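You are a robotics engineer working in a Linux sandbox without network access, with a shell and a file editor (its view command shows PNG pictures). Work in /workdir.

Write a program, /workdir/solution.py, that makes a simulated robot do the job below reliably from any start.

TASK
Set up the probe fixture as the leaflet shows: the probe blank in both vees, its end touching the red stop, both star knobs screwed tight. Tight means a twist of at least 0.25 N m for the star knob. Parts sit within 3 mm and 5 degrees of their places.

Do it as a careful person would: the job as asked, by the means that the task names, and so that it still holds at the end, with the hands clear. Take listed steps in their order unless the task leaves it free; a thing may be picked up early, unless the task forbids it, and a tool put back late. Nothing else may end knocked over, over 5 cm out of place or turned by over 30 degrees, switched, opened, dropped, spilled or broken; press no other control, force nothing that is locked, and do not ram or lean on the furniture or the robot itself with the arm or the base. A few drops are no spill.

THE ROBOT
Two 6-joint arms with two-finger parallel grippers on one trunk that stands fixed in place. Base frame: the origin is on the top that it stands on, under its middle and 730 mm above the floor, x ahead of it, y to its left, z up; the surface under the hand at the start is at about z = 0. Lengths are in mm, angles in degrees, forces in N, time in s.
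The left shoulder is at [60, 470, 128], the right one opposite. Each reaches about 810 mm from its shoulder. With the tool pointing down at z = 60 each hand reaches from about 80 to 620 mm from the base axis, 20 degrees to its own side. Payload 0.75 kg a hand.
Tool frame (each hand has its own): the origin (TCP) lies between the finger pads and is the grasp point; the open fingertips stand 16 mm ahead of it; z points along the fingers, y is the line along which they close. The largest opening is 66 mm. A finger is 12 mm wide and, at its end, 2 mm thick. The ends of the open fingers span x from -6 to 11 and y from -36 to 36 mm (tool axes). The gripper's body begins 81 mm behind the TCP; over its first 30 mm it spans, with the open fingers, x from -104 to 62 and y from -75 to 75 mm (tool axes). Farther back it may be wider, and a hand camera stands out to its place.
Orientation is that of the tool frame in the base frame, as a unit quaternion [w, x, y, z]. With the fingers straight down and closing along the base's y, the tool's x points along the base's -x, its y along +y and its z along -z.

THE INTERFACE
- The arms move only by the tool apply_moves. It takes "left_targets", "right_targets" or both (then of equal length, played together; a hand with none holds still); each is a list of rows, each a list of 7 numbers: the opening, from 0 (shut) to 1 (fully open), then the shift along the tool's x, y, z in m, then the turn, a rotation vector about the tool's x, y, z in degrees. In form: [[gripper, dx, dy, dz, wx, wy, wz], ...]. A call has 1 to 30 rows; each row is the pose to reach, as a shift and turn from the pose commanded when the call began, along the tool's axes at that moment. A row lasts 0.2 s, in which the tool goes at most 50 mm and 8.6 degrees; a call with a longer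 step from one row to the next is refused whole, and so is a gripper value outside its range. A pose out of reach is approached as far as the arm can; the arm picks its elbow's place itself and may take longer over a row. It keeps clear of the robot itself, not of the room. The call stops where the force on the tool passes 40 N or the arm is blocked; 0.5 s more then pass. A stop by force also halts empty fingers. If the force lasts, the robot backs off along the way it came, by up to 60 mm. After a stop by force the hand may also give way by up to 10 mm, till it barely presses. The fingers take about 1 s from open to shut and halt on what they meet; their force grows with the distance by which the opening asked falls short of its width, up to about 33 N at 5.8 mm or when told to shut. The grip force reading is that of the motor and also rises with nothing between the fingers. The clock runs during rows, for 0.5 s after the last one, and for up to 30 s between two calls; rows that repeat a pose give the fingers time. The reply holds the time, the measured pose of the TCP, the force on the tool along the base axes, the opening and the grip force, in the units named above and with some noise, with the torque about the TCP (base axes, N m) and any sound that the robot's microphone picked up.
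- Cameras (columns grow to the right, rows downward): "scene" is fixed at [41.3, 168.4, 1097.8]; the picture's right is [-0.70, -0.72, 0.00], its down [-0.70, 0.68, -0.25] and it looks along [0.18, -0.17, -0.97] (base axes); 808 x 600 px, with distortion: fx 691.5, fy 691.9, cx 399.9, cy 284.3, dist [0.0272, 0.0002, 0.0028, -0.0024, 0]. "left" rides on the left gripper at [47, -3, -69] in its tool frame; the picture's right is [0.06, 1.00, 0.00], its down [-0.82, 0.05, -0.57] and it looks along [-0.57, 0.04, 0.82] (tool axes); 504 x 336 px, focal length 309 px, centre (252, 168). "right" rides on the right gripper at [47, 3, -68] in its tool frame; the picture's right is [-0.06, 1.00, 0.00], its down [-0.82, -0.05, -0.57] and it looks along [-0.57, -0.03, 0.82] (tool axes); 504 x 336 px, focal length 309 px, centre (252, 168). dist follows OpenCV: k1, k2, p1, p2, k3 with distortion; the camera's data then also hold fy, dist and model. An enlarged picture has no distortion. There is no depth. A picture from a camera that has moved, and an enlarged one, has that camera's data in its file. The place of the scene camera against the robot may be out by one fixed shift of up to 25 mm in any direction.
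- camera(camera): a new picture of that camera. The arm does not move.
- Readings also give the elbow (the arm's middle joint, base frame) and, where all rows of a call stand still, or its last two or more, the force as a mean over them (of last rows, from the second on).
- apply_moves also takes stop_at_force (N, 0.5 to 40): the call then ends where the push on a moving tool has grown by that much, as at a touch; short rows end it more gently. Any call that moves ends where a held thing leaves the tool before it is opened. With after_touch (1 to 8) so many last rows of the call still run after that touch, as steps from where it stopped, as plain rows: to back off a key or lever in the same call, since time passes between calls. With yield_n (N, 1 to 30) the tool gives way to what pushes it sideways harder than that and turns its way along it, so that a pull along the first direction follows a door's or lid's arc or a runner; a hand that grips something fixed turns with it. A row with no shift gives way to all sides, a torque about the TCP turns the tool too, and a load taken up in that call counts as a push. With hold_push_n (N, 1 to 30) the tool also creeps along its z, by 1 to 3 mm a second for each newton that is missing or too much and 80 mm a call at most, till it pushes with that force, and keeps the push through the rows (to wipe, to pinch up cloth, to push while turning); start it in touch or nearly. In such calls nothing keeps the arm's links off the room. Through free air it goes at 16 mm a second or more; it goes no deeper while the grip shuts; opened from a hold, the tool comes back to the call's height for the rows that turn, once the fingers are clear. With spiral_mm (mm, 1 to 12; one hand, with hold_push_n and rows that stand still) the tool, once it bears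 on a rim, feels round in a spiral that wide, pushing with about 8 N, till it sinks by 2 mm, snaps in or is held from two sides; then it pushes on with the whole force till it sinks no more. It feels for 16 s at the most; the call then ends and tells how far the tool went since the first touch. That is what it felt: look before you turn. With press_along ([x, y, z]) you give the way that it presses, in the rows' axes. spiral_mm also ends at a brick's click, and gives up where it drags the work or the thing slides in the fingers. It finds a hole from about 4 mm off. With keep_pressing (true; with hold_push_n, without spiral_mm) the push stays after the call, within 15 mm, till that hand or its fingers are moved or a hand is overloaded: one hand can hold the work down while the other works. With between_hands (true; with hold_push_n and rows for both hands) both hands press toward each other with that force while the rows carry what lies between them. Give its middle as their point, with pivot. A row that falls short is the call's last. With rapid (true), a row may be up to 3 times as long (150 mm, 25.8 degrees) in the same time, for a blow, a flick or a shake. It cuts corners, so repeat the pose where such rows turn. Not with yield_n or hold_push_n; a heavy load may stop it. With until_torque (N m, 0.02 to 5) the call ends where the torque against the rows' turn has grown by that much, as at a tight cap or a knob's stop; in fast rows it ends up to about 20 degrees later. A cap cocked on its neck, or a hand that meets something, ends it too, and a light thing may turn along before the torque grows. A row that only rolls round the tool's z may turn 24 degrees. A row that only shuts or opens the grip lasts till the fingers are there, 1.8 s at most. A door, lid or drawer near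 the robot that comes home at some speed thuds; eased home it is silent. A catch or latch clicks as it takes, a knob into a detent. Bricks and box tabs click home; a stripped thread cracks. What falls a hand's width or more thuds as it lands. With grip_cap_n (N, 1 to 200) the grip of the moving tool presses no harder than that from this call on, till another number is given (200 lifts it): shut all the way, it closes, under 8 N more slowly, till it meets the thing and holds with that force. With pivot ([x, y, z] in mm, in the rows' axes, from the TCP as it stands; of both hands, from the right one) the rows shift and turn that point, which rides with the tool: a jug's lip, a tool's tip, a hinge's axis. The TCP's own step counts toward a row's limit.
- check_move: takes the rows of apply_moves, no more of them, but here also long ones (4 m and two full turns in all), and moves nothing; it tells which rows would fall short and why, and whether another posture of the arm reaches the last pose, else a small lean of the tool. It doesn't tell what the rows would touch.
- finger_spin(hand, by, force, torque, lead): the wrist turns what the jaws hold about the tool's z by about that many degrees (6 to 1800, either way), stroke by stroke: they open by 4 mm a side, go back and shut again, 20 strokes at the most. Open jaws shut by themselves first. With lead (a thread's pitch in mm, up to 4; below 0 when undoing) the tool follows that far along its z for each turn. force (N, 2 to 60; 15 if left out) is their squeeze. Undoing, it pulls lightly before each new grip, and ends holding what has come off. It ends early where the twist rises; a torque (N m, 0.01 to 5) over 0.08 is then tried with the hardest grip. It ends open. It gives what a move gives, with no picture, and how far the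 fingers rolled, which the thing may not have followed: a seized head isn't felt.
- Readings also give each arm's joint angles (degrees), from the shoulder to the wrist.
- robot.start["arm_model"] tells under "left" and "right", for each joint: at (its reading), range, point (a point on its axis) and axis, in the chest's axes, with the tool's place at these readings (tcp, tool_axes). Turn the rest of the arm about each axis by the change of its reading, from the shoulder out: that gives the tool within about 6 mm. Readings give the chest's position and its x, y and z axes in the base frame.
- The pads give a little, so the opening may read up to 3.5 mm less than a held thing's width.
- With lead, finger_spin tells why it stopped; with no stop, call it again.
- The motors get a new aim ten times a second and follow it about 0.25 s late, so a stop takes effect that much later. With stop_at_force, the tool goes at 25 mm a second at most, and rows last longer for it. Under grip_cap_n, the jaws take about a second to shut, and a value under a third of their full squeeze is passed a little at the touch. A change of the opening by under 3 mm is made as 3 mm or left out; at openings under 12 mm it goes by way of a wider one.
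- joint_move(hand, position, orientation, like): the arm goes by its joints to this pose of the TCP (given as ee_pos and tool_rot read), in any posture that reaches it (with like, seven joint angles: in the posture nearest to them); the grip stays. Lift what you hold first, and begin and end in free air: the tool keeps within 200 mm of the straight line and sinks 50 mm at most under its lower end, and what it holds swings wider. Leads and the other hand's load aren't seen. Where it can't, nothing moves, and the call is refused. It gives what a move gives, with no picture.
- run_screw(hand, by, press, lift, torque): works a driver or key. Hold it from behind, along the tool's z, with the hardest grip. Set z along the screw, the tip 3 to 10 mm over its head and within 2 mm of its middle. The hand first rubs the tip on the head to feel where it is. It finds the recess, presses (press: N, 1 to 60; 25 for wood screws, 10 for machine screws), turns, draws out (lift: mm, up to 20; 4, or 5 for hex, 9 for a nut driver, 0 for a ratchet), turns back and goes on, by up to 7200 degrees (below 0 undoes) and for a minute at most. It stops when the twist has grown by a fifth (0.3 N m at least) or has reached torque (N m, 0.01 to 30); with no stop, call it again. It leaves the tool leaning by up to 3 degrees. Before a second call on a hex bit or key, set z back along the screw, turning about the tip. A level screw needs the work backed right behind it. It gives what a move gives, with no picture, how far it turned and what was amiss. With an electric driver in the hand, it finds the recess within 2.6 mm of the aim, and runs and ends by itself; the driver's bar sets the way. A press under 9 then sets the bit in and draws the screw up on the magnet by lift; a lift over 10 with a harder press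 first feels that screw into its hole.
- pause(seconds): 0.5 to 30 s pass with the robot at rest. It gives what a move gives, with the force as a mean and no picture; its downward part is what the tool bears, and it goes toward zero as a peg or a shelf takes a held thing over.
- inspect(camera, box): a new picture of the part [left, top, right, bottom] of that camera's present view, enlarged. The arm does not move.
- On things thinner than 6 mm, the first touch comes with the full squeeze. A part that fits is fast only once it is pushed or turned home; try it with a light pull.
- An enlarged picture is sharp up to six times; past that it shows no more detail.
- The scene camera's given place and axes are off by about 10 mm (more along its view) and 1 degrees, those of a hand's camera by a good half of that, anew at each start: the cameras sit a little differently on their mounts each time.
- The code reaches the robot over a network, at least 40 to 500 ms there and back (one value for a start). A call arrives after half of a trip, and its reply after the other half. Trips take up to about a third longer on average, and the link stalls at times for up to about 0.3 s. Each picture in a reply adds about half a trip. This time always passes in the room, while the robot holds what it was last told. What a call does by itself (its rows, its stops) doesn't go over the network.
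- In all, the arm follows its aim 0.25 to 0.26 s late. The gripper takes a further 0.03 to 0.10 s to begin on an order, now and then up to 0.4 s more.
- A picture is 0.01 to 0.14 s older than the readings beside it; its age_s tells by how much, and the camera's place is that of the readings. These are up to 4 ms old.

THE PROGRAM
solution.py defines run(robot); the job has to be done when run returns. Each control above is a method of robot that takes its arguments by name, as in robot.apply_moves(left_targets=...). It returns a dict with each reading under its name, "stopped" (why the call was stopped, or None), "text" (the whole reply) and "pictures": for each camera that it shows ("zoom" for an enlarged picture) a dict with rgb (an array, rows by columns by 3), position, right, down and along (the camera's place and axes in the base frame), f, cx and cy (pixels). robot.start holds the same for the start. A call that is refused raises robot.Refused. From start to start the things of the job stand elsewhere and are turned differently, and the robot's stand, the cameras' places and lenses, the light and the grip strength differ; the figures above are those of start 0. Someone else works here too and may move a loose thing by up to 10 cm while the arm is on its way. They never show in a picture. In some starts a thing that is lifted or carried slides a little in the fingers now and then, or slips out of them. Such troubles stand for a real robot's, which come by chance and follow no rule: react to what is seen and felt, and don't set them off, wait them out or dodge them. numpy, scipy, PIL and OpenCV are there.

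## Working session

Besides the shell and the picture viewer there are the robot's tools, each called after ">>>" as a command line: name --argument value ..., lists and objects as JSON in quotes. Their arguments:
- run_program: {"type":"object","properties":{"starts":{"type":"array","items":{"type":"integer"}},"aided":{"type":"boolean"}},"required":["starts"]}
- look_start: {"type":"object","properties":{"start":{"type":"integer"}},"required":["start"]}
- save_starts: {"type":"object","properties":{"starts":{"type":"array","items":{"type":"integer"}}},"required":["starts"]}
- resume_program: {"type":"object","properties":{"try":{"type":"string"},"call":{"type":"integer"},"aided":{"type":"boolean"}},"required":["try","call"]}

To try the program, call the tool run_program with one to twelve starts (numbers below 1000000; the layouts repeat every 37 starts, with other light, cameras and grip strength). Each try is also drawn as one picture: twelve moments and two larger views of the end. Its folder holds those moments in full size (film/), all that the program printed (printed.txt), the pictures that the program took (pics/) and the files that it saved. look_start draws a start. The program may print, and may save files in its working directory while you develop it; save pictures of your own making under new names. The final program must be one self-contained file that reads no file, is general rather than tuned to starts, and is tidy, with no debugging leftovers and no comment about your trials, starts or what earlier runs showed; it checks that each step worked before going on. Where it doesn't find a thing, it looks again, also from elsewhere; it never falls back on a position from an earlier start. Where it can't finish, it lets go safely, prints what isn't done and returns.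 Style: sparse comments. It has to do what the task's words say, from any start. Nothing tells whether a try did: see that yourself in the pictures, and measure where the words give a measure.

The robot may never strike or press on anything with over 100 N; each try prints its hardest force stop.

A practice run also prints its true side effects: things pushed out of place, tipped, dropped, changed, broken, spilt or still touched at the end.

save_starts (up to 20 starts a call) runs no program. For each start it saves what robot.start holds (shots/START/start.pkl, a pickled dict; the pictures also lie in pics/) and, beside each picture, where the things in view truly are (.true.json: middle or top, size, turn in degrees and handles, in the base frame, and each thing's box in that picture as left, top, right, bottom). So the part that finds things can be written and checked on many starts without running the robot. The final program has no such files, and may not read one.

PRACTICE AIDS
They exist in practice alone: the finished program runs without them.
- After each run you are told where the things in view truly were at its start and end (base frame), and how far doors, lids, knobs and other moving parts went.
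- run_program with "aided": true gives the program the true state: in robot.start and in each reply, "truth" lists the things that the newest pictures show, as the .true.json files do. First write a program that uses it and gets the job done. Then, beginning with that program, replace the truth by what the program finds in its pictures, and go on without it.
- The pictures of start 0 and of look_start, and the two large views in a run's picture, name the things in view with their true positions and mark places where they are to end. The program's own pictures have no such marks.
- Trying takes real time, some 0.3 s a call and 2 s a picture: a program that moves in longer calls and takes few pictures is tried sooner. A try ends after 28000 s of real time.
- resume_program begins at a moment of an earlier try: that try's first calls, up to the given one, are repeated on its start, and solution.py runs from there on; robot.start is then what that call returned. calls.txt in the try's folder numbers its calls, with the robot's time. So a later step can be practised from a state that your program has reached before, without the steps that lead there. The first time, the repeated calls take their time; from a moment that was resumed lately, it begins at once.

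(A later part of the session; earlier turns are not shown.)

>>> run_program --starts '[0,1,4,9,10,14,22,28,30,32,34,36]' --aided true

```text
start 0: the program ran to its end; ended at 1824 s after 872 calls; force stops 0; side effects: none; picture: runs/017_start0/film.png
truly, at the start (base frame, mm): tooling plate middle [250.0, 57.0, 37.0], turned 36.0 degrees; dowel pin middle [224.0, 452.0, 24.0], turned -59.0 degrees; dowel pin middle [254.0, 223.0, 4.0], turned -155.0 degrees; dowelled vee block middle [445.0, 436.0, 20.0], turned 65.0 degrees; heel post middle [374.0, -287.0, 31.0], turned -155.0 degrees; strap clamp middle [272.0, -157.0, 15.0], turned 71.0 degrees; thick washer middle [237.0, -315.0, 19.0], turned -90.0 degrees; dowelled vee block middle [345.0, 469.0, 20.0], turned -77.0 degrees; heel post middle [246.0, -265.0, 31.0], turned 19.0 degrees; strap clamp middle [261.0, -221.0, 15.0], turned 104.0 degrees; thick washer middle [237.0, -355.0, 19.0], turned -90.0 degrees; end stop middle [499.0, -368.0, 10.0], turned 88.0 degrees; height setter middle [346.0, -215.0, 26.0], turned -67.0 degrees; probe blank middle [401.0, 363.0, 31.0], turned -90.0 degrees; star knob middle [411.0, -145.0, 22.0], turned 125.0 degrees; star knob middle [354.0, -344.0, 22.0], turned 28.0 degrees
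truly, at the end (base frame, mm): tooling plate middle [250.0, 57.0, 37.0], turned 36.0 degrees; dowel pin middle [315.0, 53.0, 23.0], turned -112.0 degrees; dowelled vee block middle [305.0, 67.0, 33.0], turned 36.0 degrees; heel post middle [181.0, 66.0, 32.0], turned -93.0 degrees; strap clamp middle [202.0, 38.0, 51.0], turned 36.0 degrees; thick washer middle [280.0, 101.0, 58.0], turned -101.0 degrees; dowelled vee block middle [225.0, 7.0, 33.0], turned -143.0 degrees; heel post middle [262.0, 125.0, 32.0], turned -97.0 degrees; strap clamp middle [283.0, 97.0, 51.0], turned 36.0 degrees; end stop middle [354.0, 102.0, 32.0], turned 159.0 degrees; height setter middle [148.0, 19.0, 27.0], turned -157.0 degrees; probe blank middle [265.0, 37.0, 43.0], turned -143.0 degrees; star knob middle [200.0, 41.0, 73.0], turned 74.0 degrees; star knob middle [280.0, 100.0, 73.0], turned 10.0 degrees; vee block board middle [321.0, 362.0, 17.0], turned -90.0 degrees; black hose middle [311.0, 547.0, 4.0]
The probe fixture is set up.
t 1824 cpu 218 MB 244 []

start 1: the program ran to its end; ended at 1662 s after 936 calls; force stops 0; side effects: none; picture: runs/017_start1/film.png
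truly, at the start (base frame, mm): tooling plate middle [400.0, 77.0, 37.0], turned -108.0 degrees; dowel pin middle [264.0, 432.0, 24.0], turned 167.0 degrees; dowel pin middle [240.0, 454.0, 24.0], turned 68.0 degrees; dowel pin middle [334.0, 273.0, 24.0], turned 28.0 degrees; dowelled vee block middle [505.0, 417.0, 18.0], turned 112.0 degrees; heel post middle [429.0, -338.0, 31.0], turned -162.0 degrees; strap clamp middle [336.0, -165.0, 15.0], turned -90.0 degrees; thick washer middle [287.0, -315.0, 19.0], turned -90.0 degrees; dowelled vee block middle [506.0, 300.0, 18.0], turned 67.0 degrees; heel post middle [501.0, -388.0, 22.0], turned -128.0 degrees; strap clamp middle [255.0, -179.0, 15.0], turned -165.0 degrees; thick washer middle [287.0, -355.0, 19.0], turned -90.0 degrees; end stop middle [480.0, -249.0, 31.0], turned 16.0 degrees; height setter middle [384.0, -245.0, 26.0], turned -107.0 degrees; probe blank middle [445.0, 365.0, 31.0], turned -90.0 degrees; star knob middle [332.0, -431.0, 13.0], turned 180.0 degrees
truly, at the end (base frame, mm): tooling plate middle [400.0, 77.0, 37.0], turned -108.0 degrees; dowel pin middle [345.0, 42.0, 23.0], turned -164.0 degrees; dowelled vee block middle [391.0, 132.0, 33.0], turned 72.0 degrees; heel post middle [461.0, 110.0, 32.0], turned 147.0 degrees; strap clamp middle [428.0, 120.0, 51.0], turned -108.0 degrees; thick washer middle [400.0, 24.0, 58.0], turned 12.0 degrees; dowelled vee block middle [361.0, 37.0, 33.0], turned 72.0 degrees; heel post middle [430.0, 15.0, 32.0], turned 143.0 degrees; strap clamp middle [397.0, 25.0, 51.0], turned -108.0 degrees; thick washer middle [431.0, 120.0, 58.0], turned 21.0 degrees; end stop middle [342.0, -20.0, 32.0], turned 109.0 degrees; height setter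 middle [461.0, 168.0, 27.0], turned -79.0 degrees; probe blank middle [376.0, 84.0, 43.0], turned -108.0 degrees; star knob middle [431.0, 120.0, 73.0], turned -104.0 degrees; star knob middle [401.0, 24.0, 73.0], turned -83.0 degrees; vee block board middle [365.0, 365.0, 17.0], turned -90.0 degrees
The probe fixture is set up.
t 1662 cpu 227 MB 242 ['671 the washer cannot be put down as it is held']

start 4: the program ran to its end; ended at 1646 s after 791 calls; force stops 0; side effects: none; picture: runs/017_start4/film.png
truly, at the start (base frame, mm): tooling plate middle [234.0, 55.0, 37.0], turned 135.0 degrees; dowel pin middle [241.0, 464.0, 24.0], turned -29.0 degrees; dowel pin middle [196.0, 476.0, 24.0], turned -35.0 degrees; dowelled vee block middle [448.0, 404.0, 18.0], turned -58.0 degrees; heel post middle [372.0, -331.0, 31.0], turned 17.0 degrees; strap clamp middle [214.0, -177.0, 15.0], turned -112.0 degrees; thick washer middle [232.0, -335.0, 19.0], turned -83.0 degrees; dowelled vee block middle [430.0, 290.0, 20.0], turned -45.0 degrees; heel post middle [370.0, -382.0, 31.0], turned -137.0 degrees; strap clamp middle [270.0, -235.0, 15.0], turned -83.0 degrees; thick washer middle [237.0, -375.0, 19.0], turned -83.0 degrees; end stop middle [384.0, -106.0, 22.0], turned 175.0 degrees; height setter middle [431.0, -297.0, 26.0], turned -111.0 degrees; probe blank middle [390.0, 358.0, 31.0], turned -92.0 degrees; star knob middle [297.0, -303.0, 22.0], turned 2.0 degrees; star knob middle [297.0, -379.0, 22.0], turned 5.0 degrees
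truly, at the end (base frame, mm): tooling plate middle [234.0, 55.0, 37.0], turned 134.0 degrees; dowel pin middle [229.0, 120.0, 23.0], turned -57.0 degrees; dowel pin middle [299.0, 49.0, 23.0], turned -122.0 degrees; dowelled vee block middle [217.0, 108.0, 33.0], turned 134.0 degrees; heel post middle [165.0, 57.0, 32.0], turned 50.0 degrees; strap clamp middle [260.0, 11.0, 51.0], turned 134.0 degrees; thick washer middle [187.0, 79.0, 58.0], turned 86.0 degrees; dowelled vee block middle [287.0, 37.0, 33.0], turned -46.0 degrees; heel post middle [235.0, -14.0, 32.0], turned -87.0 degrees; strap clamp middle [190.0, 82.0, 51.0], turned 134.0 degrees; thick washer middle [257.0, 8.0, 58.0], turned 101.0 degrees; end stop middle [175.0, 151.0, 32.0], turned 95.0 degrees; height setter middle [286.0, -41.0, 27.0], turned -84.0 degrees; probe blank middle [252.0, 72.0, 43.0], turned -46.0 degrees; star knob middle [187.0, 79.0, 73.0], turned -14.0 degrees; star knob middle [257.0, 7.0, 73.0], turned 7.0 degrees
The probe fixture is set up.
t 1645 cpu 198 MB 245 []

start 9: the program ran to its end; ended at 1503 s after 856 calls; force stops 0; side effects: none; picture: runs/017_start9/film.png
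truly, at the start (base frame, mm): tooling plate middle [265.0, 120.0, 37.0], turned 165.0 degrees; dowel pin middle [197.0, 485.0, 24.0], turned -36.0 degrees; dowel pin middle [260.0, 388.0, 24.0], turned 21.0 degrees; dowel pin middle [251.0, 361.0, 24.0], turned -21.0 degrees; dowel pin middle [259.0, 326.0, 24.0], turned 36.0 degrees; dowelled vee block middle [320.0, 477.0, 20.0], turned -158.0 degrees; heel post middle [351.0, -190.0, 31.0], turned 11.0 degrees; strap clamp middle [206.0, -137.0, 15.0], turned -131.0 degrees; thick washer middle [235.0, -320.0, 19.0], turned -89.0 degrees; dowelled vee block middle [425.0, 331.0, 20.0], turned -89.0 degrees; heel post middle [408.0, -124.0, 14.0], turned 141.0 degrees; strap clamp middle [281.0, -224.0, 15.0], turned -89.0 degrees; thick washer middle [236.0, -360.0, 19.0], turned -89.0 degrees; end stop middle [282.0, -305.0, 31.0], turned 83.0 degrees; height setter middle [358.0, -340.0, 26.0], turned -63.0 degrees; probe blank middle [382.0, 379.0, 31.0], turned -89.0 degrees
truly, at the end (base frame, mm): tooling plate middle [265.0, 120.0, 37.0], turned 165.0 degrees; dowel pin middle [324.0, 148.0, 23.0], turned -39.0 degrees; dowel pin middle [227.0, 173.0, 23.0], turned 1.0 degrees; dowelled vee block middle [320.0, 131.0, 33.0], turned 165.0 degrees; heel post middle [301.0, 61.0, 32.0], turned 36.0 degrees; strap clamp middle [310.0, 95.0, 51.0], turned 165.0 degrees; thick washer middle [212.0, 117.0, 58.0], turned -169.0 degrees; dowelled vee block middle [223.0, 157.0, 33.0], turned -15.0 degrees; heel post middle [204.0, 86.0, 32.0], turned -146.0 degrees; strap clamp middle [213.0, 120.0, 51.0], turned 164.0 degrees; thick washer middle [309.0, 90.0, 58.0], turned -134.0 degrees; end stop middle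 [165.0, 172.0, 32.0], turned 78.0 degrees; height setter middle [359.0, 65.0, 27.0], turned -22.0 degrees; probe blank middle [271.0, 144.0, 43.0], turned -15.0 degrees; star knob middle [309.0, 91.0, 73.0], turned -109.0 degrees; star knob middle [212.0, 116.0, 73.0], turned -163.0 degrees
The probe fixture is set up.
t 1503 cpu 201 MB 242 ['527 the right arm was stopped: stopped in row 7 (right hand): th']

start 10: the program ran to its end; ended at 1745 s after 832 calls; force stops 0; side effects: none; picture: runs/017_start10/film.png
truly, at the start (base frame, mm): tooling plate middle [271.0, 84.0, 37.0], turned 134.0 degrees; dowel pin middle [219.0, 418.0, 24.0], turned -54.0 degrees; dowel pin middle [271.0, 443.0, 24.0], turned 128.0 degrees; dowel pin middle [265.0, 365.0, 24.0], turned 17.0 degrees; dowel pin middle [290.0, 256.0, 24.0], turned 81.0 degrees; dowelled vee block middle [451.0, 414.0, 18.0], turned 160.0 degrees; heel post middle [374.0, -252.0, 31.0], turned 10.0 degrees; strap clamp middle [288.0, -203.0, 15.0], turned -33.0 degrees; thick washer middle [237.0, -315.0, 19.0], turned -90.0 degrees; dowelled vee block middle [344.0, 319.0, 20.0], turned -157.0 degrees; heel post middle [413.0, -132.0, 31.0], turned -85.0 degrees; strap clamp middle [179.0, -238.0, 13.0], turned -41.0 degrees; thick washer middle [237.0, -355.0, 19.0], turned -90.0 degrees; end stop middle [302.0, -89.0, 10.0], turned 170.0 degrees; height setter middle [365.0, -296.0, 21.0], turned -91.0 degrees; probe blank middle [395.0, 365.0, 31.0], turned -90.0 degrees
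truly, at the end (base frame, mm): tooling plate middle [271.0, 84.0, 37.0], turned 134.0 degrees; dowel pin middle [267.0, 149.0, 23.0], turned 68.0 degrees; dowel pin middle [336.0, 77.0, 23.0], turned 77.0 degrees; dowelled vee block middle [255.0, 137.0, 33.0], turned -46.0 degrees; heel post middle [271.0, 15.0, 32.0], turned 25.0 degrees; strap clamp middle [226.0, 112.0, 51.0], turned 135.0 degrees; thick washer middle [293.0, 36.0, 58.0], turned -85.0 degrees; dowelled vee block middle [324.0, 66.0, 33.0], turned 134.0 degrees; heel post middle [202.0, 87.0, 32.0], turned -91.0 degrees; strap clamp middle [296.0, 39.0, 51.0], turned 133.0 degrees; thick washer middle [224.0, 109.0, 58.0], turned 149.0 degrees; end stop middle [213.0, 181.0, 32.0], turned 145.0 degrees; height setter middle [322.0, -13.0, 27.0], turned 145.0 degrees; probe blank middle [289.0, 102.0, 43.0], turned -46.0 degrees; star knob middle [224.0, 108.0, 73.0], turned -3.0 degrees; star knob middle [293.0, 36.0, 73.0], turned 37.0 degrees
The probe fixture is set up.
t 1745 cpu 205 MB 244 []

start 14: the program ran to its end; ended at 1656 s after 975 calls; force stops 0; side effects: none; picture: runs/017_start14/film.png
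truly, at the start (base frame, mm): tooling plate middle [359.0, -12.0, 37.0], turned 72.0 degrees; dowel pin middle [287.0, 387.0, 24.0], turned -168.0 degrees; dowel pin middle [293.0, 288.0, 24.0], turned -11.0 degrees; dowel pin middle [244.0, 185.0, 15.0], turned -41.0 degrees; dowelled vee block middle [330.0, 209.0, 20.0], turned -92.0 degrees; heel post middle [312.0, -162.0, 8.0], turned -135.0 degrees; strap clamp middle [286.0, -215.0, 15.0], turned -90.0 degrees; thick washer middle [237.0, -365.0, 19.0], turned -90.0 degrees; dowelled vee block middle [344.0, 306.0, 20.0], turned -137.0 degrees; heel post middle [273.0, -379.0, 31.0], turned -157.0 degrees; strap clamp middle [286.0, -270.0, 15.0], turned -90.0 degrees; thick washer middle [237.0, -405.0, 19.0], turned -90.0 degrees; end stop middle [428.0, -156.0, 22.0], turned 29.0 degrees; height setter middle [453.0, -399.0, 17.0], turned -122.0 degrees; probe blank middle [416.0, 329.0, 31.0], turned -89.0 degrees; star knob middle [289.0, -318.0, 22.0], turned 10.0 degrees
truly, at the end (base frame, mm): tooling plate middle [359.0, -12.0, 37.0], turned 72.0 degrees; dowel pin middle [415.0, 22.0, 23.0], turned 89.0 degrees; dowelled vee block middle [399.0, 28.0, 33.0], turned -108.0 degrees; heel post middle [298.0, -44.0, 32.0], turned 68.0 degrees; strap clamp middle [331.0, -55.0, 51.0], turned 72.0 degrees; thick washer middle [359.0, 41.0, 58.0], turned 159.0 degrees; dowelled vee block middle [367.0, -67.0, 33.0], turned -108.0 degrees; heel post middle [329.0, 51.0, 32.0], turned 18.0 degrees; strap clamp middle [363.0, 40.0, 51.0], turned 72.0 degrees; thick washer middle [327.0, -54.0, 58.0], turned -119.0 degrees; end stop middle [417.0, 85.0, 32.0], turned -78.0 degrees; height setter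 middle [298.0, -102.0, 27.0], turned -76.0 degrees; probe blank middle [383.0, -20.0, 43.0], turned -108.0 degrees; star knob middle [359.0, 41.0, 73.0], turned -64.0 degrees; star knob middle [327.0, -54.0, 73.0], turned -117.0 degrees; black hose middle [311.0, 497.0, 4.0]
The probe fixture is set up.
t 1656 cpu 250 MB 241 ['350 the left arm was stopped: stopped in row 8 (left hand): the ']

start 22: the program ran to its end; ended at 494 s after 218 calls; force stops 0; side effects: none; picture: runs/017_start22/film.png
truly, at the start (base frame, mm): tooling plate middle [415.0, -22.0, 37.0], turned 109.0 degrees; dowel pin middle [168.0, 402.0, 4.0], turned 70.0 degrees; dowel pin middle [317.0, 368.0, 24.0], turned 46.0 degrees; dowel pin middle [295.0, 290.0, 24.0], turned -90.0 degrees; dowel pin middle [291.0, 195.0, 24.0], turned -17.0 degrees; dowelled vee block middle [492.0, 255.0, 20.0], turned -123.0 degrees; heel post middle [506.0, -254.0, 11.0], turned -42.0 degrees; strap clamp middle [255.0, -231.0, 15.0], turned -13.0 degrees; thick washer middle [287.0, -365.0, 19.0], turned -90.0 degrees; dowelled vee block middle [396.0, 238.0, 20.0], turned 179.0 degrees; heel post middle [320.0, -352.0, 31.0], turned -105.0 degrees; strap clamp middle [336.0, -270.0, 15.0], turned -90.0 degrees; thick washer middle [287.0, -405.0, 19.0], turned -90.0 degrees; end stop middle [506.0, -317.0, 12.0], turned -94.0 degrees; height setter middle [355.0, -226.0, 26.0], turned -84.0 degrees; probe blank middle [445.0, 315.0, 31.0], turned -90.0 degrees
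truly, at the end (base frame, mm): tooling plate middle [415.0, -22.0, 37.0], turned 109.0 degrees; dowel pin middle [168.0, 402.0, 4.0], turned 70.0 degrees; dowel pin middle [317.0, 368.0, 24.0], turned 46.0 degrees; dowel pin middle [295.0, 290.0, 24.0], turned -90.0 degrees; dowel pin middle [471.0, -56.0, 23.0], turned 15.0 degrees; dowelled vee block middle [492.0, 255.0, 20.0], turned -123.0 degrees; heel post middle [506.0, -254.0, 11.0], turned -42.0 degrees; strap clamp middle [255.0, -231.0, 15.0], turned -13.0 degrees; thick washer middle [287.0, -365.0, 19.0], turned -90.0 degrees; heel post middle [320.0, -352.0, 31.0], turned -105.0 degrees; strap clamp middle [336.0, -270.0, 15.0], turned -90.0 degrees; thick washer middle [287.0, -405.0, 19.0], turned -90.0 degrees; end stop middle [506.0, -317.0, 12.0], turned -94.0 degrees; height setter middle [355.0, -226.0, 26.0], turned -84.0 degrees; star knob middle [380.0, -335.0, 22.0], turned -90.0 degrees; star knob middle [370.0, -395.0, 22.0], turned -90.0 degrees
Stopped: no place was found to look from. Not done: dowel pin 2 of 4, dowel pin 3 of 4, dowel pin 4 of 4, vee block 1 of 2, vee block 2 of 2, height setter 1 of 1, end stop 1 of 1, heel post 1 of 2, heel post 2 of 2, probe blank 1 of 1, strap clamp 1 of 2, strap clamp 2 of 2, washer 1 of 2, washer 2 of 2, star knob 1 of 2, star knob 2 of 2.
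t 494 cpu 126 MB 242 ['139 no place was found to look from', '144 no place was found to look from', '149 no place was found to look from', '154 no place was found to look from', '159 no place was found to look from', '164 no place was found to look from']

start 28: the program ran to its end; ended at 1606 s after 928 calls; force stops 0; side effects: none; picture: runs/017_start28/film.png
truly, at the start (base frame, mm): tooling plate middle [227.0, -20.0, 37.0], turned -71.0 degrees; dowel pin middle [107.0, 354.0, 15.0], turned 165.0 degrees; dowel pin middle [290.0, 162.0, 24.0], turned -9.0 degrees; dowelled vee block middle [346.0, 165.0, 20.0], turned -83.0 degrees; heel post middle [440.0, -477.0, 31.0], turned 93.0 degrees; strap clamp middle [174.0, -333.0, 13.0], turned 85.0 degrees; thick washer middle [237.0, -415.0, 19.0], turned -90.0 degrees; dowelled vee block middle [317.0, 381.0, 20.0], turned -61.0 degrees; heel post middle [440.0, -311.0, 31.0], turned -36.0 degrees; strap clamp middle [269.0, -211.0, 6.0], turned -85.0 degrees; thick washer middle [237.0, -455.0, 19.0], turned -90.0 degrees; end stop middle [339.0, -322.0, 31.0], turned -104.0 degrees; height setter middle [433.0, -349.0, 26.0], turned -91.0 degrees; probe blank middle [395.0, 265.0, 31.0], turned -90.0 degrees; star knob middle [470.0, -260.0, 20.0], turned 89.0 degrees; star knob middle [349.0, -463.0, 22.0], turned -42.0 degrees
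truly, at the end (base frame, mm): tooling plate middle [227.0, -20.0, 37.0], turned -71.0 degrees; dowel pin middle [203.0, -81.0, 23.0], turned 83.0 degrees; dowelled vee block middle [219.0, -75.0, 33.0], turned -71.0 degrees; heel post middle [289.0, -52.0, 32.0], turned 148.0 degrees; strap clamp middle [256.0, -63.0, 51.0], turned -72.0 degrees; thick washer middle [260.0, -62.0, 58.0], turned -149.0 degrees; dowelled vee block middle [187.0, 19.0, 33.0], turned -71.0 degrees; heel post middle [256.0, 43.0, 32.0], turned 57.0 degrees; strap clamp middle [223.0, 32.0, 51.0], turned -71.0 degrees; thick washer middle [227.0, 32.0, 58.0], turned -70.0 degrees; end stop middle [239.0, -132.0, 32.0], turned -76.0 degrees; probe blank middle [203.0, -28.0, 43.0], turned -71.0 degrees; star knob middle [259.0, -62.0, 73.0], turned -54.0 degrees; star knob middle [227.0, 33.0, 72.0], turned -43.0 degrees; black hose middle [311.0, 447.0, 4.0]; clamp board middle [315.0, -355.0, 12.0], turned -90.0 degrees
The probe fixture is set up.
t 1606 cpu 231 MB 244 ['340 the left arm was stopped: stopped in row 6 (left hand): the ', '646 the right arm was stopped: stopped in row 14 (right hand): t']

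start 30: the program ran to its end; ended at 1334 s after 726 calls; force stops 0; side effects: none; picture: runs/017_start30/film.png
truly, at the start (base frame, mm): tooling plate middle [279.0, 157.0, 37.0], turned 1.0 degrees; dowel pin middle [241.0, 466.0, 24.0], turned 13.0 degrees; dowel pin middle [279.0, 412.0, 24.0], turned -27.0 degrees; dowel pin middle [245.0, 340.0, 24.0], turned -90.0 degrees; dowel pin middle [283.0, 307.0, 24.0], turned -19.0 degrees; dowelled vee block middle [501.0, 312.0, 11.0], turned 5.0 degrees; heel post middle [456.0, -242.0, 11.0], turned -109.0 degrees; strap clamp middle [235.0, -140.0, 15.0], turned -134.0 degrees; thick washer middle [237.0, -315.0, 19.0], turned -90.0 degrees; dowelled vee block middle [300.0, 262.0, 20.0], turned 92.0 degrees; heel post middle [304.0, -151.0, 31.0], turned -36.0 degrees; strap clamp middle [286.0, -220.0, 15.0], turned -90.0 degrees; thick washer middle [237.0, -355.0, 19.0], turned -90.0 degrees; end stop middle [397.0, -141.0, 31.0], turned -19.0 degrees; height setter middle [399.0, -363.0, 26.0], turned 20.0 degrees; probe blank middle [395.0, 365.0, 31.0], turned -90.0 degrees
truly, at the end (base frame, mm): tooling plate middle [279.0, 157.0, 37.0], turned 1.0 degrees; dowel pin middle [330.0, 115.0, 23.0], turned -76.0 degrees; dowel pin middle [329.0, 149.0, 23.0], turned -114.0 degrees; dowelled vee block middle [329.0, 132.0, 33.0], turned 1.0 degrees; heel post middle [328.0, 206.0, 32.0], turned 57.0 degrees; strap clamp middle [235.0, -140.0, 15.0], turned -134.0 degrees; thick washer middle [237.0, -315.0, 19.0], turned -90.0 degrees; dowelled vee block middle [229.0, 131.0, 33.0], turned 1.0 degrees; heel post middle [228.0, 205.0, 32.0], turned -61.0 degrees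; strap clamp middle [399.0, -39.0, 6.0], turned -45.0 degrees; thick washer middle [237.0, -355.0, 19.0], turned -90.0 degrees; end stop middle [390.0, 133.0, 32.0], turned -51.0 degrees; height setter middle [174.0, 186.0, 27.0], turned 46.0 degrees; probe blank middle [280.0, 131.0, 43.0], turned 1.0 degrees; star knob middle [330.0, -285.0, 22.0], turned -90.0 degrees; star knob middle [303.0, -374.0, 22.0], turned -1.0 degrees
Stopped: the plate was lost from sight. Not done: strap clamp 1 of 2, strap clamp 2 of 2, washer 1 of 2, washer 2 of 2, star knob 1 of 2, star knob 2 of 2.
t 1334 cpu 228 MB 240 []

start 32: the program ran to its end; ended at 413 s after 222 calls; force stops 0; side effects: none; picture: runs/017_start32/film.png
truly, at the start (base frame, mm): tooling plate middle [249.0, -27.0, 37.0], turned 124.0 degrees; dowel pin middle [246.0, 370.0, 24.0], turned -10.0 degrees; dowel pin middle [84.0, 364.0, 15.0], turned -94.0 degrees; dowel pin middle [245.0, 240.0, 24.0], turned -90.0 degrees; dowel pin middle [287.0, 198.0, 24.0], turned -132.0 degrees; dowelled vee block middle [443.0, 344.0, 20.0], turned 59.0 degrees; heel post middle [321.0, -227.0, 22.0], turned 166.0 degrees; strap clamp middle [287.0, -273.0, 15.0], turned -89.0 degrees; thick washer middle [240.0, -423.0, 19.0], turned -89.0 degrees; dowelled vee block middle [304.0, 379.0, 20.0], turned -118.0 degrees; heel post middle [373.0, -442.0, 31.0], turned -73.0 degrees; strap clamp middle [212.0, -334.0, 15.0], turned 125.0 degrees; thick washer middle [241.0, -463.0, 19.0], turned -89.0 degrees; end stop middle [425.0, -460.0, 31.0], turned 107.0 degrees; height setter middle [496.0, -248.0, 17.0], turned 112.0 degrees; probe blank middle [395.0, 265.0, 31.0], turned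 -90.0 degrees
truly, at the end (base frame, mm): tooling plate middle [249.0, -27.0, 37.0], turned 124.0 degrees; dowel pin middle [284.0, -64.0, 23.0], turned 58.0 degrees; dowel pin middle [84.0, 364.0, 15.0], turned -94.0 degrees; dowel pin middle [245.0, 240.0, 24.0], turned -90.0 degrees; dowel pin middle [312.0, -45.0, 23.0], turned -34.0 degrees; dowelled vee block middle [443.0, 344.0, 20.0], turned 59.0 degrees; heel post middle [321.0, -227.0, 22.0], turned 166.0 degrees; strap clamp middle [287.0, -273.0, 15.0], turned -89.0 degrees; thick washer middle [240.0, -423.0, 19.0], turned -89.0 degrees; dowelled vee block middle [304.0, 379.0, 20.0], turned -118.0 degrees; heel post middle [373.0, -442.0, 31.0], turned -73.0 degrees; strap clamp middle [212.0, -334.0, 15.0], turned 125.0 degrees; thick washer middle [241.0, -463.0, 19.0], turned -89.0 degrees; end stop middle [425.0, -460.0, 31.0], turned 107.0 degrees; height setter middle [496.0, -248.0, 17.0], turned 112.0 degrees; probe blank middle [395.0, 265.0, 31.0], turned -90.0 degrees
Stopped: no place was found to look from. Not done: dowel pin 3 of 4, dowel pin 4 of 4, vee block 1 of 2, vee block 2 of 2, height setter 1 of 1, end stop 1 of 1, heel post 1 of 2, heel post 2 of 2, probe blank 1 of 1, strap clamp 1 of 2, strap clamp 2 of 2, washer 1 of 2, washer 2 of 2, star knob 1 of 2, star knob 2 of 2.
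t 413 cpu 127 MB 241 ['220 no place was found to look from', '220 no place was found to look from', '220 no place was found to look from', '220 no place was found to look from', '220 no place was found to look from', '220 no place was found to look from']

start 34: the program ran to its end; ended at 1740 s after 905 calls; force stops 0; side effects: none; picture: runs/017_start34/film.png
truly, at the start (base frame, mm): tooling plate middle [329.0, -4.0, 37.0], turned 177.0 degrees; dowel pin middle [316.0, 412.0, 24.0], turned -50.0 degrees; dowel pin middle [264.0, 445.0, 24.0], turned -136.0 degrees; dowel pin middle [297.0, 250.0, 24.0], turned 154.0 degrees; dowel pin middle [295.0, 290.0, 24.0], turned -90.0 degrees; dowelled vee block middle [389.0, 458.0, 20.0], turned -102.0 degrees; heel post middle [475.0, -125.0, 22.0], turned -166.0 degrees; strap clamp middle [332.0, -163.0, 15.0], turned -91.0 degrees; thick washer middle [280.0, -312.0, 19.0], turned -91.0 degrees; dowelled vee block middle [350.0, 236.0, 19.0], turned -7.0 degrees; heel post middle [348.0, -375.0, 31.0], turned 152.0 degrees; strap clamp middle [224.0, -233.0, 11.0], turned -1.0 degrees; thick washer middle [280.0, -352.0, 19.0], turned -91.0 degrees; end stop middle [427.0, -201.0, 31.0], turned 135.0 degrees; height setter middle [569.0, -371.0, 12.0], turned 100.0 degrees; probe blank middle [445.0, 365.0, 31.0], turned -90.0 degrees
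truly, at the end (base frame, mm): tooling plate middle [329.0, -4.0, 37.0], turned 177.0 degrees; dowel pin middle [281.0, 40.0, 23.0], turned -97.0 degrees; dowelled vee block middle [380.0, 18.0, 33.0], turned 177.0 degrees; heel post middle [277.0, -50.0, 32.0], turned 178.0 degrees; strap clamp middle [379.0, -19.0, 51.0], turned 177.0 degrees; thick washer middle [278.0, -18.0, 58.0], turned -36.0 degrees; dowelled vee block middle [280.0, 23.0, 33.0], turned -3.0 degrees; heel post middle [377.0, -54.0, 32.0], turned -142.0 degrees; strap clamp middle [278.0, -15.0, 51.0], turned 177.0 degrees; thick washer middle [377.0, -23.0, 58.0], turned -30.0 degrees; end stop middle [220.0, 26.0, 32.0], turned 165.0 degrees; height setter middle [432.0, -39.0, 27.0], turned -119.0 degrees; probe blank middle [330.0, 21.0, 43.0], turned -3.0 degrees; star knob middle [378.0, -23.0, 72.0], turned -82.0 degrees; star knob middle [278.0, -18.0, 73.0], turned 70.0 degrees; vee block board middle [365.0, 365.0, 17.0], turned -90.0 degrees
The probe fixture is set up.
t 1740 cpu 227 MB 245 []

start 36: the program ran to its end; ended at 1775 s after 1017 calls; force stops 0; side effects: none; picture: runs/017_start36/film.png
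truly, at the start (base frame, mm): tooling plate middle [356.0, 85.0, 37.0], turned -4.0 degrees; dowel pin middle [311.0, 432.0, 24.0], turned -34.0 degrees; dowel pin middle [333.0, 322.0, 24.0], turned 141.0 degrees; dowel pin middle [311.0, 206.0, 24.0], turned -110.0 degrees; dowel pin middle [337.0, 215.0, 24.0], turned 152.0 degrees; dowelled vee block middle [359.0, 410.0, 20.0], turned 10.0 degrees; heel post middle [500.0, -371.0, 22.0], turned -152.0 degrees; strap clamp middle [336.0, -215.0, 15.0], turned -90.0 degrees; thick washer middle [287.0, -365.0, 19.0], turned -90.0 degrees; dowelled vee block middle [510.0, 255.0, 17.0], turned -163.0 degrees; heel post middle [400.0, -333.0, 31.0], turned 124.0 degrees; strap clamp middle [298.0, -288.0, 15.0], turned -41.0 degrees; thick washer middle [287.0, -405.0, 19.0], turned -90.0 degrees; end stop middle [420.0, -240.0, 31.0], turned -2.0 degrees; height setter middle [343.0, -437.0, 17.0], turned 50.0 degrees; probe blank middle [445.0, 315.0, 31.0], turned -90.0 degrees
truly, at the end (base frame, mm): tooling plate middle [356.0, 85.0, 37.0], turned -5.0 degrees; dowel pin middle [403.0, 39.0, 23.0], turned 119.0 degrees; dowel pin middle [303.0, 47.0, 23.0], turned 132.0 degrees; dowelled vee block middle [305.0, 64.0, 33.0], turned -5.0 degrees; heel post middle [410.0, 129.0, 32.0], turned 150.0 degrees; strap clamp middle [307.0, 102.0, 51.0], turned -5.0 degrees; thick washer middle [408.0, 98.0, 58.0], turned 157.0 degrees; dowelled vee block middle [404.0, 56.0, 33.0], turned 175.0 degrees; heel post middle [310.0, 137.0, 32.0], turned -136.0 degrees; strap clamp middle [407.0, 94.0, 51.0], turned -5.0 degrees; thick washer middle [307.0, 106.0, 58.0], turned 70.0 degrees; end stop middle [464.0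, 51.0, 32.0], turned -14.0 degrees; height setter middle [254.0, 123.0, 27.0], turned 86.0 degrees; probe blank middle [355.0, 60.0, 43.0], turned -5.0 degrees; star knob middle [308.0, 106.0, 73.0], turned 44.0 degrees; star knob middle [407.0, 98.0, 73.0], turned -60.0 degrees
The probe fixture is set up.
t 1775 cpu 241 MB 243 ['641 the right arm was stopped: stopped in row 7 (right hand): th']
```

```bash
cd /workdir && cp -r src old/src_run017 && cat src/i_scene.py
```

```text
SURVEY = [(480, 140, 180, -10), (480, 160, -170, -25), (260, 100, 150, -10), (320, 450, -135, -5), (420, 460, -90, -10), (460, 450, -60, -10),
          (240, 440, -30, -25), (220, 360, -30, -25), (140, 260, -90, -25), (140, 140, 0, -10), (340, 140, 30, -10), (300, 20, 0, -10),
          (420, 260, 60, -10), (460, 300, 90, -10), (260, -20, 90, -25), (180, 140, 90, -10), (380, 380, 150, -10)]
EASIEST_FIRST = [VEE, BLANK, PIN, STOP, SETTER, STRAP, KNOB, POST, WASHER]
LIKELY, SURE = 0.3, 0.42


class Unfinished(Exception):
    """The job cannot be brought to its end."""


class Scene:
    """What the arms have seen of the table, and the ways to see more."""

    def __init__(self, robot):
        self.arms = [Arm(robot, side) for side in ("left", "right")]
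        self.calibration = Calibration([arm.rig for arm in self.arms])
        self.boards, self.plate, self.parts, self.busy = [], None, [], None
        self.random = np.random.default_rng(0)
        self.leaflets = [frame(rot([0, 0, -90]), [455, y, 0]) for y in (-110, 150)]
        self.rebuild()

    def rebuild(self):
        marks = self.boards + [self.plate] * bool(self.plate)
        things = [(shape, mark.T @ T) for mark in marks for shape, T in FURNISHINGS[mark.name]] + [(LEAFLET, T) for T in self.leaflets]
        things += [(shape, frame(p=arm.chain.shoulder * [1, 1, 0])) for arm in self.arms for shape in (ARM_FOOT, ARM_COLUMN)]
        self.bare = Terrain(marks, things + [(POLE, frame())])

    def terrain(self, without=None):
        carried = [arm.held.part for arm in self.arms if arm.held]
        return self.bare.with_parts([part for part in self.parts if part is not without and part not in carried and part.score >= SURE])

    def travel(self, arm, T, rest=2):
        """Moves over the things; the other arm makes room first."""
        if self.busy not in (None, arm):
            self.park(self.busy)
        self.busy = arm
        arm.follow(route(arm, self.terrain(), T), rest=rest)

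    def park(self, arm):
        arm.follow(route(arm, self.terrain(), frame(tool_axes(0), [320, 430 * arm.sign, 220])), rest=0)
        self.busy = None

    def sweep(self, arm, scatter=0):
        """Pictures of an arm's half of the table."""
        views, arm.grip = [], 1.0
        for x, y, yaw, lean in SURVEY:
            dx, dy, turn = self.random.uniform(-scatter, scatter, 3)
            T = frame(tool_axes(yaw * arm.sign + turn, lean), [min(x + dx, 480), min(y + dy, 460) * arm.sign, 195])
            if np.isfinite(posture_cost(arm, T)):
                with contextlib.suppress(Mishap):
                    self.travel(arm, T)
                    views.append(arm.look())
        return views

    def circle(self, arm, point, distance, count, span=None, taken=(), facing=None):
        """Pictures of a point from several sides."""
        views = []
        if not arm.held:
            arm.grip = 1.0
        for T in viewpoints(arm, self.terrain(), point, distance, count, taken, facing):
            with contextlib.suppress(OutOfReach):
                self.travel(arm, T)
            views.append(arm.look(point, span) if span else arm.look())
        if not views:
            raise Mishap("no place was found to look from")
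        return views

    def nearest_arm(self, point):
        reach = [abs(np.linalg.norm((point - arm.chain.shoulder)[:2]) - 300) - 150 * (arm is self.busy) for arm in self.arms]
        return self.arms[int(np.argmin(reach))]

    def find_board(self, arm):
        for scatter in (0, 25, 25):
            views = self.sweep(arm, scatter)
            learn_mat_colour(views)
            board = Landmark(arm.side, BOARD_HALF, BOARD_TOP, is_wood)
            board.search(views, (200, 500), sorted((150 * arm.sign, 450 * arm.sign)), range(-24, 25, 3))
            self.calibration.settle(views, (40, 25, 14, 8, 4, 3), [board])
            log('board', board.place, board.agreement(views))  #D
            if board.agreement(views) > 0.5:
                self.boards.append(board)
                return views
            self.calibration.forget(views)
            arm.rig.set_errors(0 * arm.rig.errors)
        raise Unfinished(f"the {arm.side} board of parts was not found")

    def find_plate(self, views):
        """Finds the plate anew; what is fitted to it moves along."""
        old, plate, terrain = self.plate, plate_mark(), self.terrain()
        if old is None:
            plate.search(views, (150, 470), (-200, 220), range(0, 180, 4))
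        else:
            plate.search(views, old.place[0] + [-120, 120], old.place[1] + [-120, 120], old.place[2] + np.arange(-60, 61, 4))
        self.calibration.settle(views, (20, 10, 6), [plate])
        if old is None:
            shades = []
            for _ in range(2):
                plate.place[2] += 180
                holes = apply(plate.T, np.c_[HOLES, np.full(len(HOLES), PLATE_TOP - 1)])
                shades.append(np.mean(np.concatenate([view.tones(view.project(holes))[view.clear(view.project(holes)), 0] for view in views])))
            plate.place[2] += 180 * (shades[0] < shades[1])
        self.calibration.settle(views, (4, 3, 2), [plate])
        log('plate', plate.place, plate.agreement(views))  #D
        if plate.agreement(views) < 0.4:
            self.calibration.sightings = {key: seen for key, seen in self.calibration.sightings.items() if key[1] is not plate}
            return False
        for part in self.parts:
            if part.seat is not None:
                part.T = plate.T @ inv(old.T) @ part.T
        self.plate = plate
        self.rebuild()
        return True

    def check_plate(self, arm, view):
        """Ties the arm to the plate by one more picture; tells whether the plate was where it had been."""
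        cover = self.terrain().hides
        if arm.held:
            view.hide(view.project(apply(arm.pose @ arm.held.T, arm.held.kind.shape.corners)))
        log('  plate agreement %.2f' % self.plate.agreement([view], cover))  #D
        if self.plate.agreement([view], cover) > 0.45:
            self.calibration.measure([view], 2, [self.plate], cover)
            self.calibration.solve(0.5, 1)
            return True
        for distance in (230, 290):
            views = self.circle(arm, self.plate.T[:3, 3] + PLATE_TOP * UP, distance, 4)
            if self.plate.agreement(views, cover) > 0.6:
                self.calibration.settle(views + [view], (4, 2), [self.plate], cover)
                return False
            if self.find_plate(views):
                return False
        raise Unfinished("the plate was lost from sight")

    def find_fingers(self, arm):
        for point in [self.plate.T[:3, 3]] + [board.T[:3, 3] for board in self.boards if board.name == arm.side] * 2:
            with contextlib.suppress(Mishap):
                views = self.circle(arm, point + PLATE_TOP * UP, 190, 3)
                self.calibration.settle(views, (4, 2), self.boards + [self.plate], self.terrain().hides)
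                shots = views[-1:]
                for width in (36, 10):
                    arm.open_to(width)
                    arm.send([arm.aim])
                    shots.append(arm.look())
                misfit = arm.rig.locate_fingers(shots + [arm.look(apply(arm.pose, FINGERTIP), 30)])
                log('fingers', misfit, (arm.rig.bracket @ inv(arm.rig.mount))[:3, 3])  #D
                if misfit < 0.7:
                    return
        raise Unfinished(f"the {arm.side} camera did not show its fingers clearly")

    def survey(self):
        for arm in self.arms[::-1]:
            arm.rebase()
            with contextlib.suppress(Mishap):
                self.park(arm)
        sweeps = {arm.side: self.find_board(arm) for arm in self.arms}
        views = sweeps["left"] + sweeps["right"]
        for arm in self.arms:
            if self.find_plate(views):
                break
            views += self.sweep(arm, 25)
        if not self.plate:
            raise Unfinished("the plate was not found")
        self.calibration.settle(views, (3, 2), self.boards + [self.plate])
        self.mat = ground_map(views, is_mat)
        self.leaflets = [find_leaflet(self.bare, ground_map(views, is_paper), self.mat)]
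        self.rebuild()
        for arm in self.arms[::-1]:
            self.find_fingers(arm)
        for view in views:
            view.refresh()
        X = self.bare.grid()
        for kind in EASIEST_FIRST:
            half = (X[..., 1] * (1 if kind.side == "left" else -1) > 30) & (self.mat < 0.85) & (self.bare.floor < PLATE_TOP)
            self.spot(kind, sweeps[kind.side], X[half], len(kind.seats))
        for view in views:
            view.gaps = view.plain = None

    def spot(self, kind, views, ground, count):
        """Notes the parts of a kind that some wide pictures suggest."""
        ground = ground[(ground[:, 0] > 50) & (ground[:, 0] < 610) & (np.abs(ground[:, 1]) < 530)]
        found = Search(kind, views, self.terrain(), 0.35).find(ground, 14000)
        known = [part.centre for part in self.parts if part.score >= SURE]
        found = [part for part in found if part.score > LIKELY / 2 and all(np.linalg.norm(part.centre - c) > 7 for c in known)][:count + 2]
        log('spot', kind.name, ' '.join('%s t%.0f s%.2f %s;' % (part.centre.round(), angle_between(part.T[:3, 2], UP), part.score, truth_gap(self, part)) for part in found))  #D
        for part in found[count:]:
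            part.score = min(part.score, SURE - 0.01)
        self.parts += found

    def around(self, point, radius):
        X = self.bare.grid()
        return X[np.linalg.norm((X - point)[..., :2], axis=-1) < radius]

    def examine(self, part):
        """Looks closely at a part; tells whether it is there, and if so leaves it measured."""
        kind, arm = part.kind, self.nearest_arm(part.centre)
        points = apply(part.T, [(0, 0, 25), (0, 0, 174)]) if kind is BLANK else [part.centre]
        views = [view for point in points for view in self.circle(arm, point, 150, 2, min(2 * kind.shape.radius + 40, 120))]
        for more in (True, False):
            search = Search(kind, views, self.terrain(part))
            best = max(search.find(self.around(part.centre, 16), 4000, [part.T]), key=lambda found: found.evidence)
            best = search.judged(fitted(kind, best.T, views, search.terrain))
            log('examine', kind.name, best.centre, 'moved', best.centre - part.centre, 'tilt %.0f score %.2f' % (angle_between(best.T[:3, 2], UP), best.score), truth_gap(self, best))  #D
            note_fit(kind, best.T, views, search.terrain, part.T)  #D
            if not more or best.score < LIKELY / 2 or best.score > 0.55 and best.T[2, 2] > 0.999:
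                break
            views += self.circle(arm, best.centre, 140, 1, min(2 * kind.shape.radius + 30, 120), views)
        twins = [other for other in self.parts if other is not part and np.linalg.norm(other.centre - best.centre) < 7]
        if best.score < SURE or any(other.seat is not None for other in twins):
            return False
        self.parts = [other for other in self.parts if other not in twins or other.kind is not kind]
        part.T, part.score, part.views = best.T, best.score, views
        return True

    def locate(self, kind):
        """A loose part of a kind, measured; the search widens from where one was last seen to the whole table."""
        sweeps = sorted(self.arms, key=lambda arm: arm.side != kind.side) * 2
        for _ in range(30):
            loose = [part for part in self.parts if part.kind is kind and part.seat is None]
            part = max(loose, key=lambda part: part.score + bool(part.views) + part.favour, default=None)
            if part and (part.favour > -1 or not sweeps):
                if part.views or self.examine(part):
                    return part
                self.parts.remove(part)
                if part.score >= SURE:
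                    views = self.circle(self.nearest_arm(part.centre), part.centre, 250, 5)
                    self.spot(kind, views, self.around(part.centre, 135), 1)
            elif sweeps:
                for part in loose:
                    part.favour = 0.0
                self.spot(kind, self.sweep(sweeps.pop(0), 25), self.bare.grid().reshape(-1, 3), 1)
            else:
                break
        raise Unfinished(f"a {kind.name} was not found")
```

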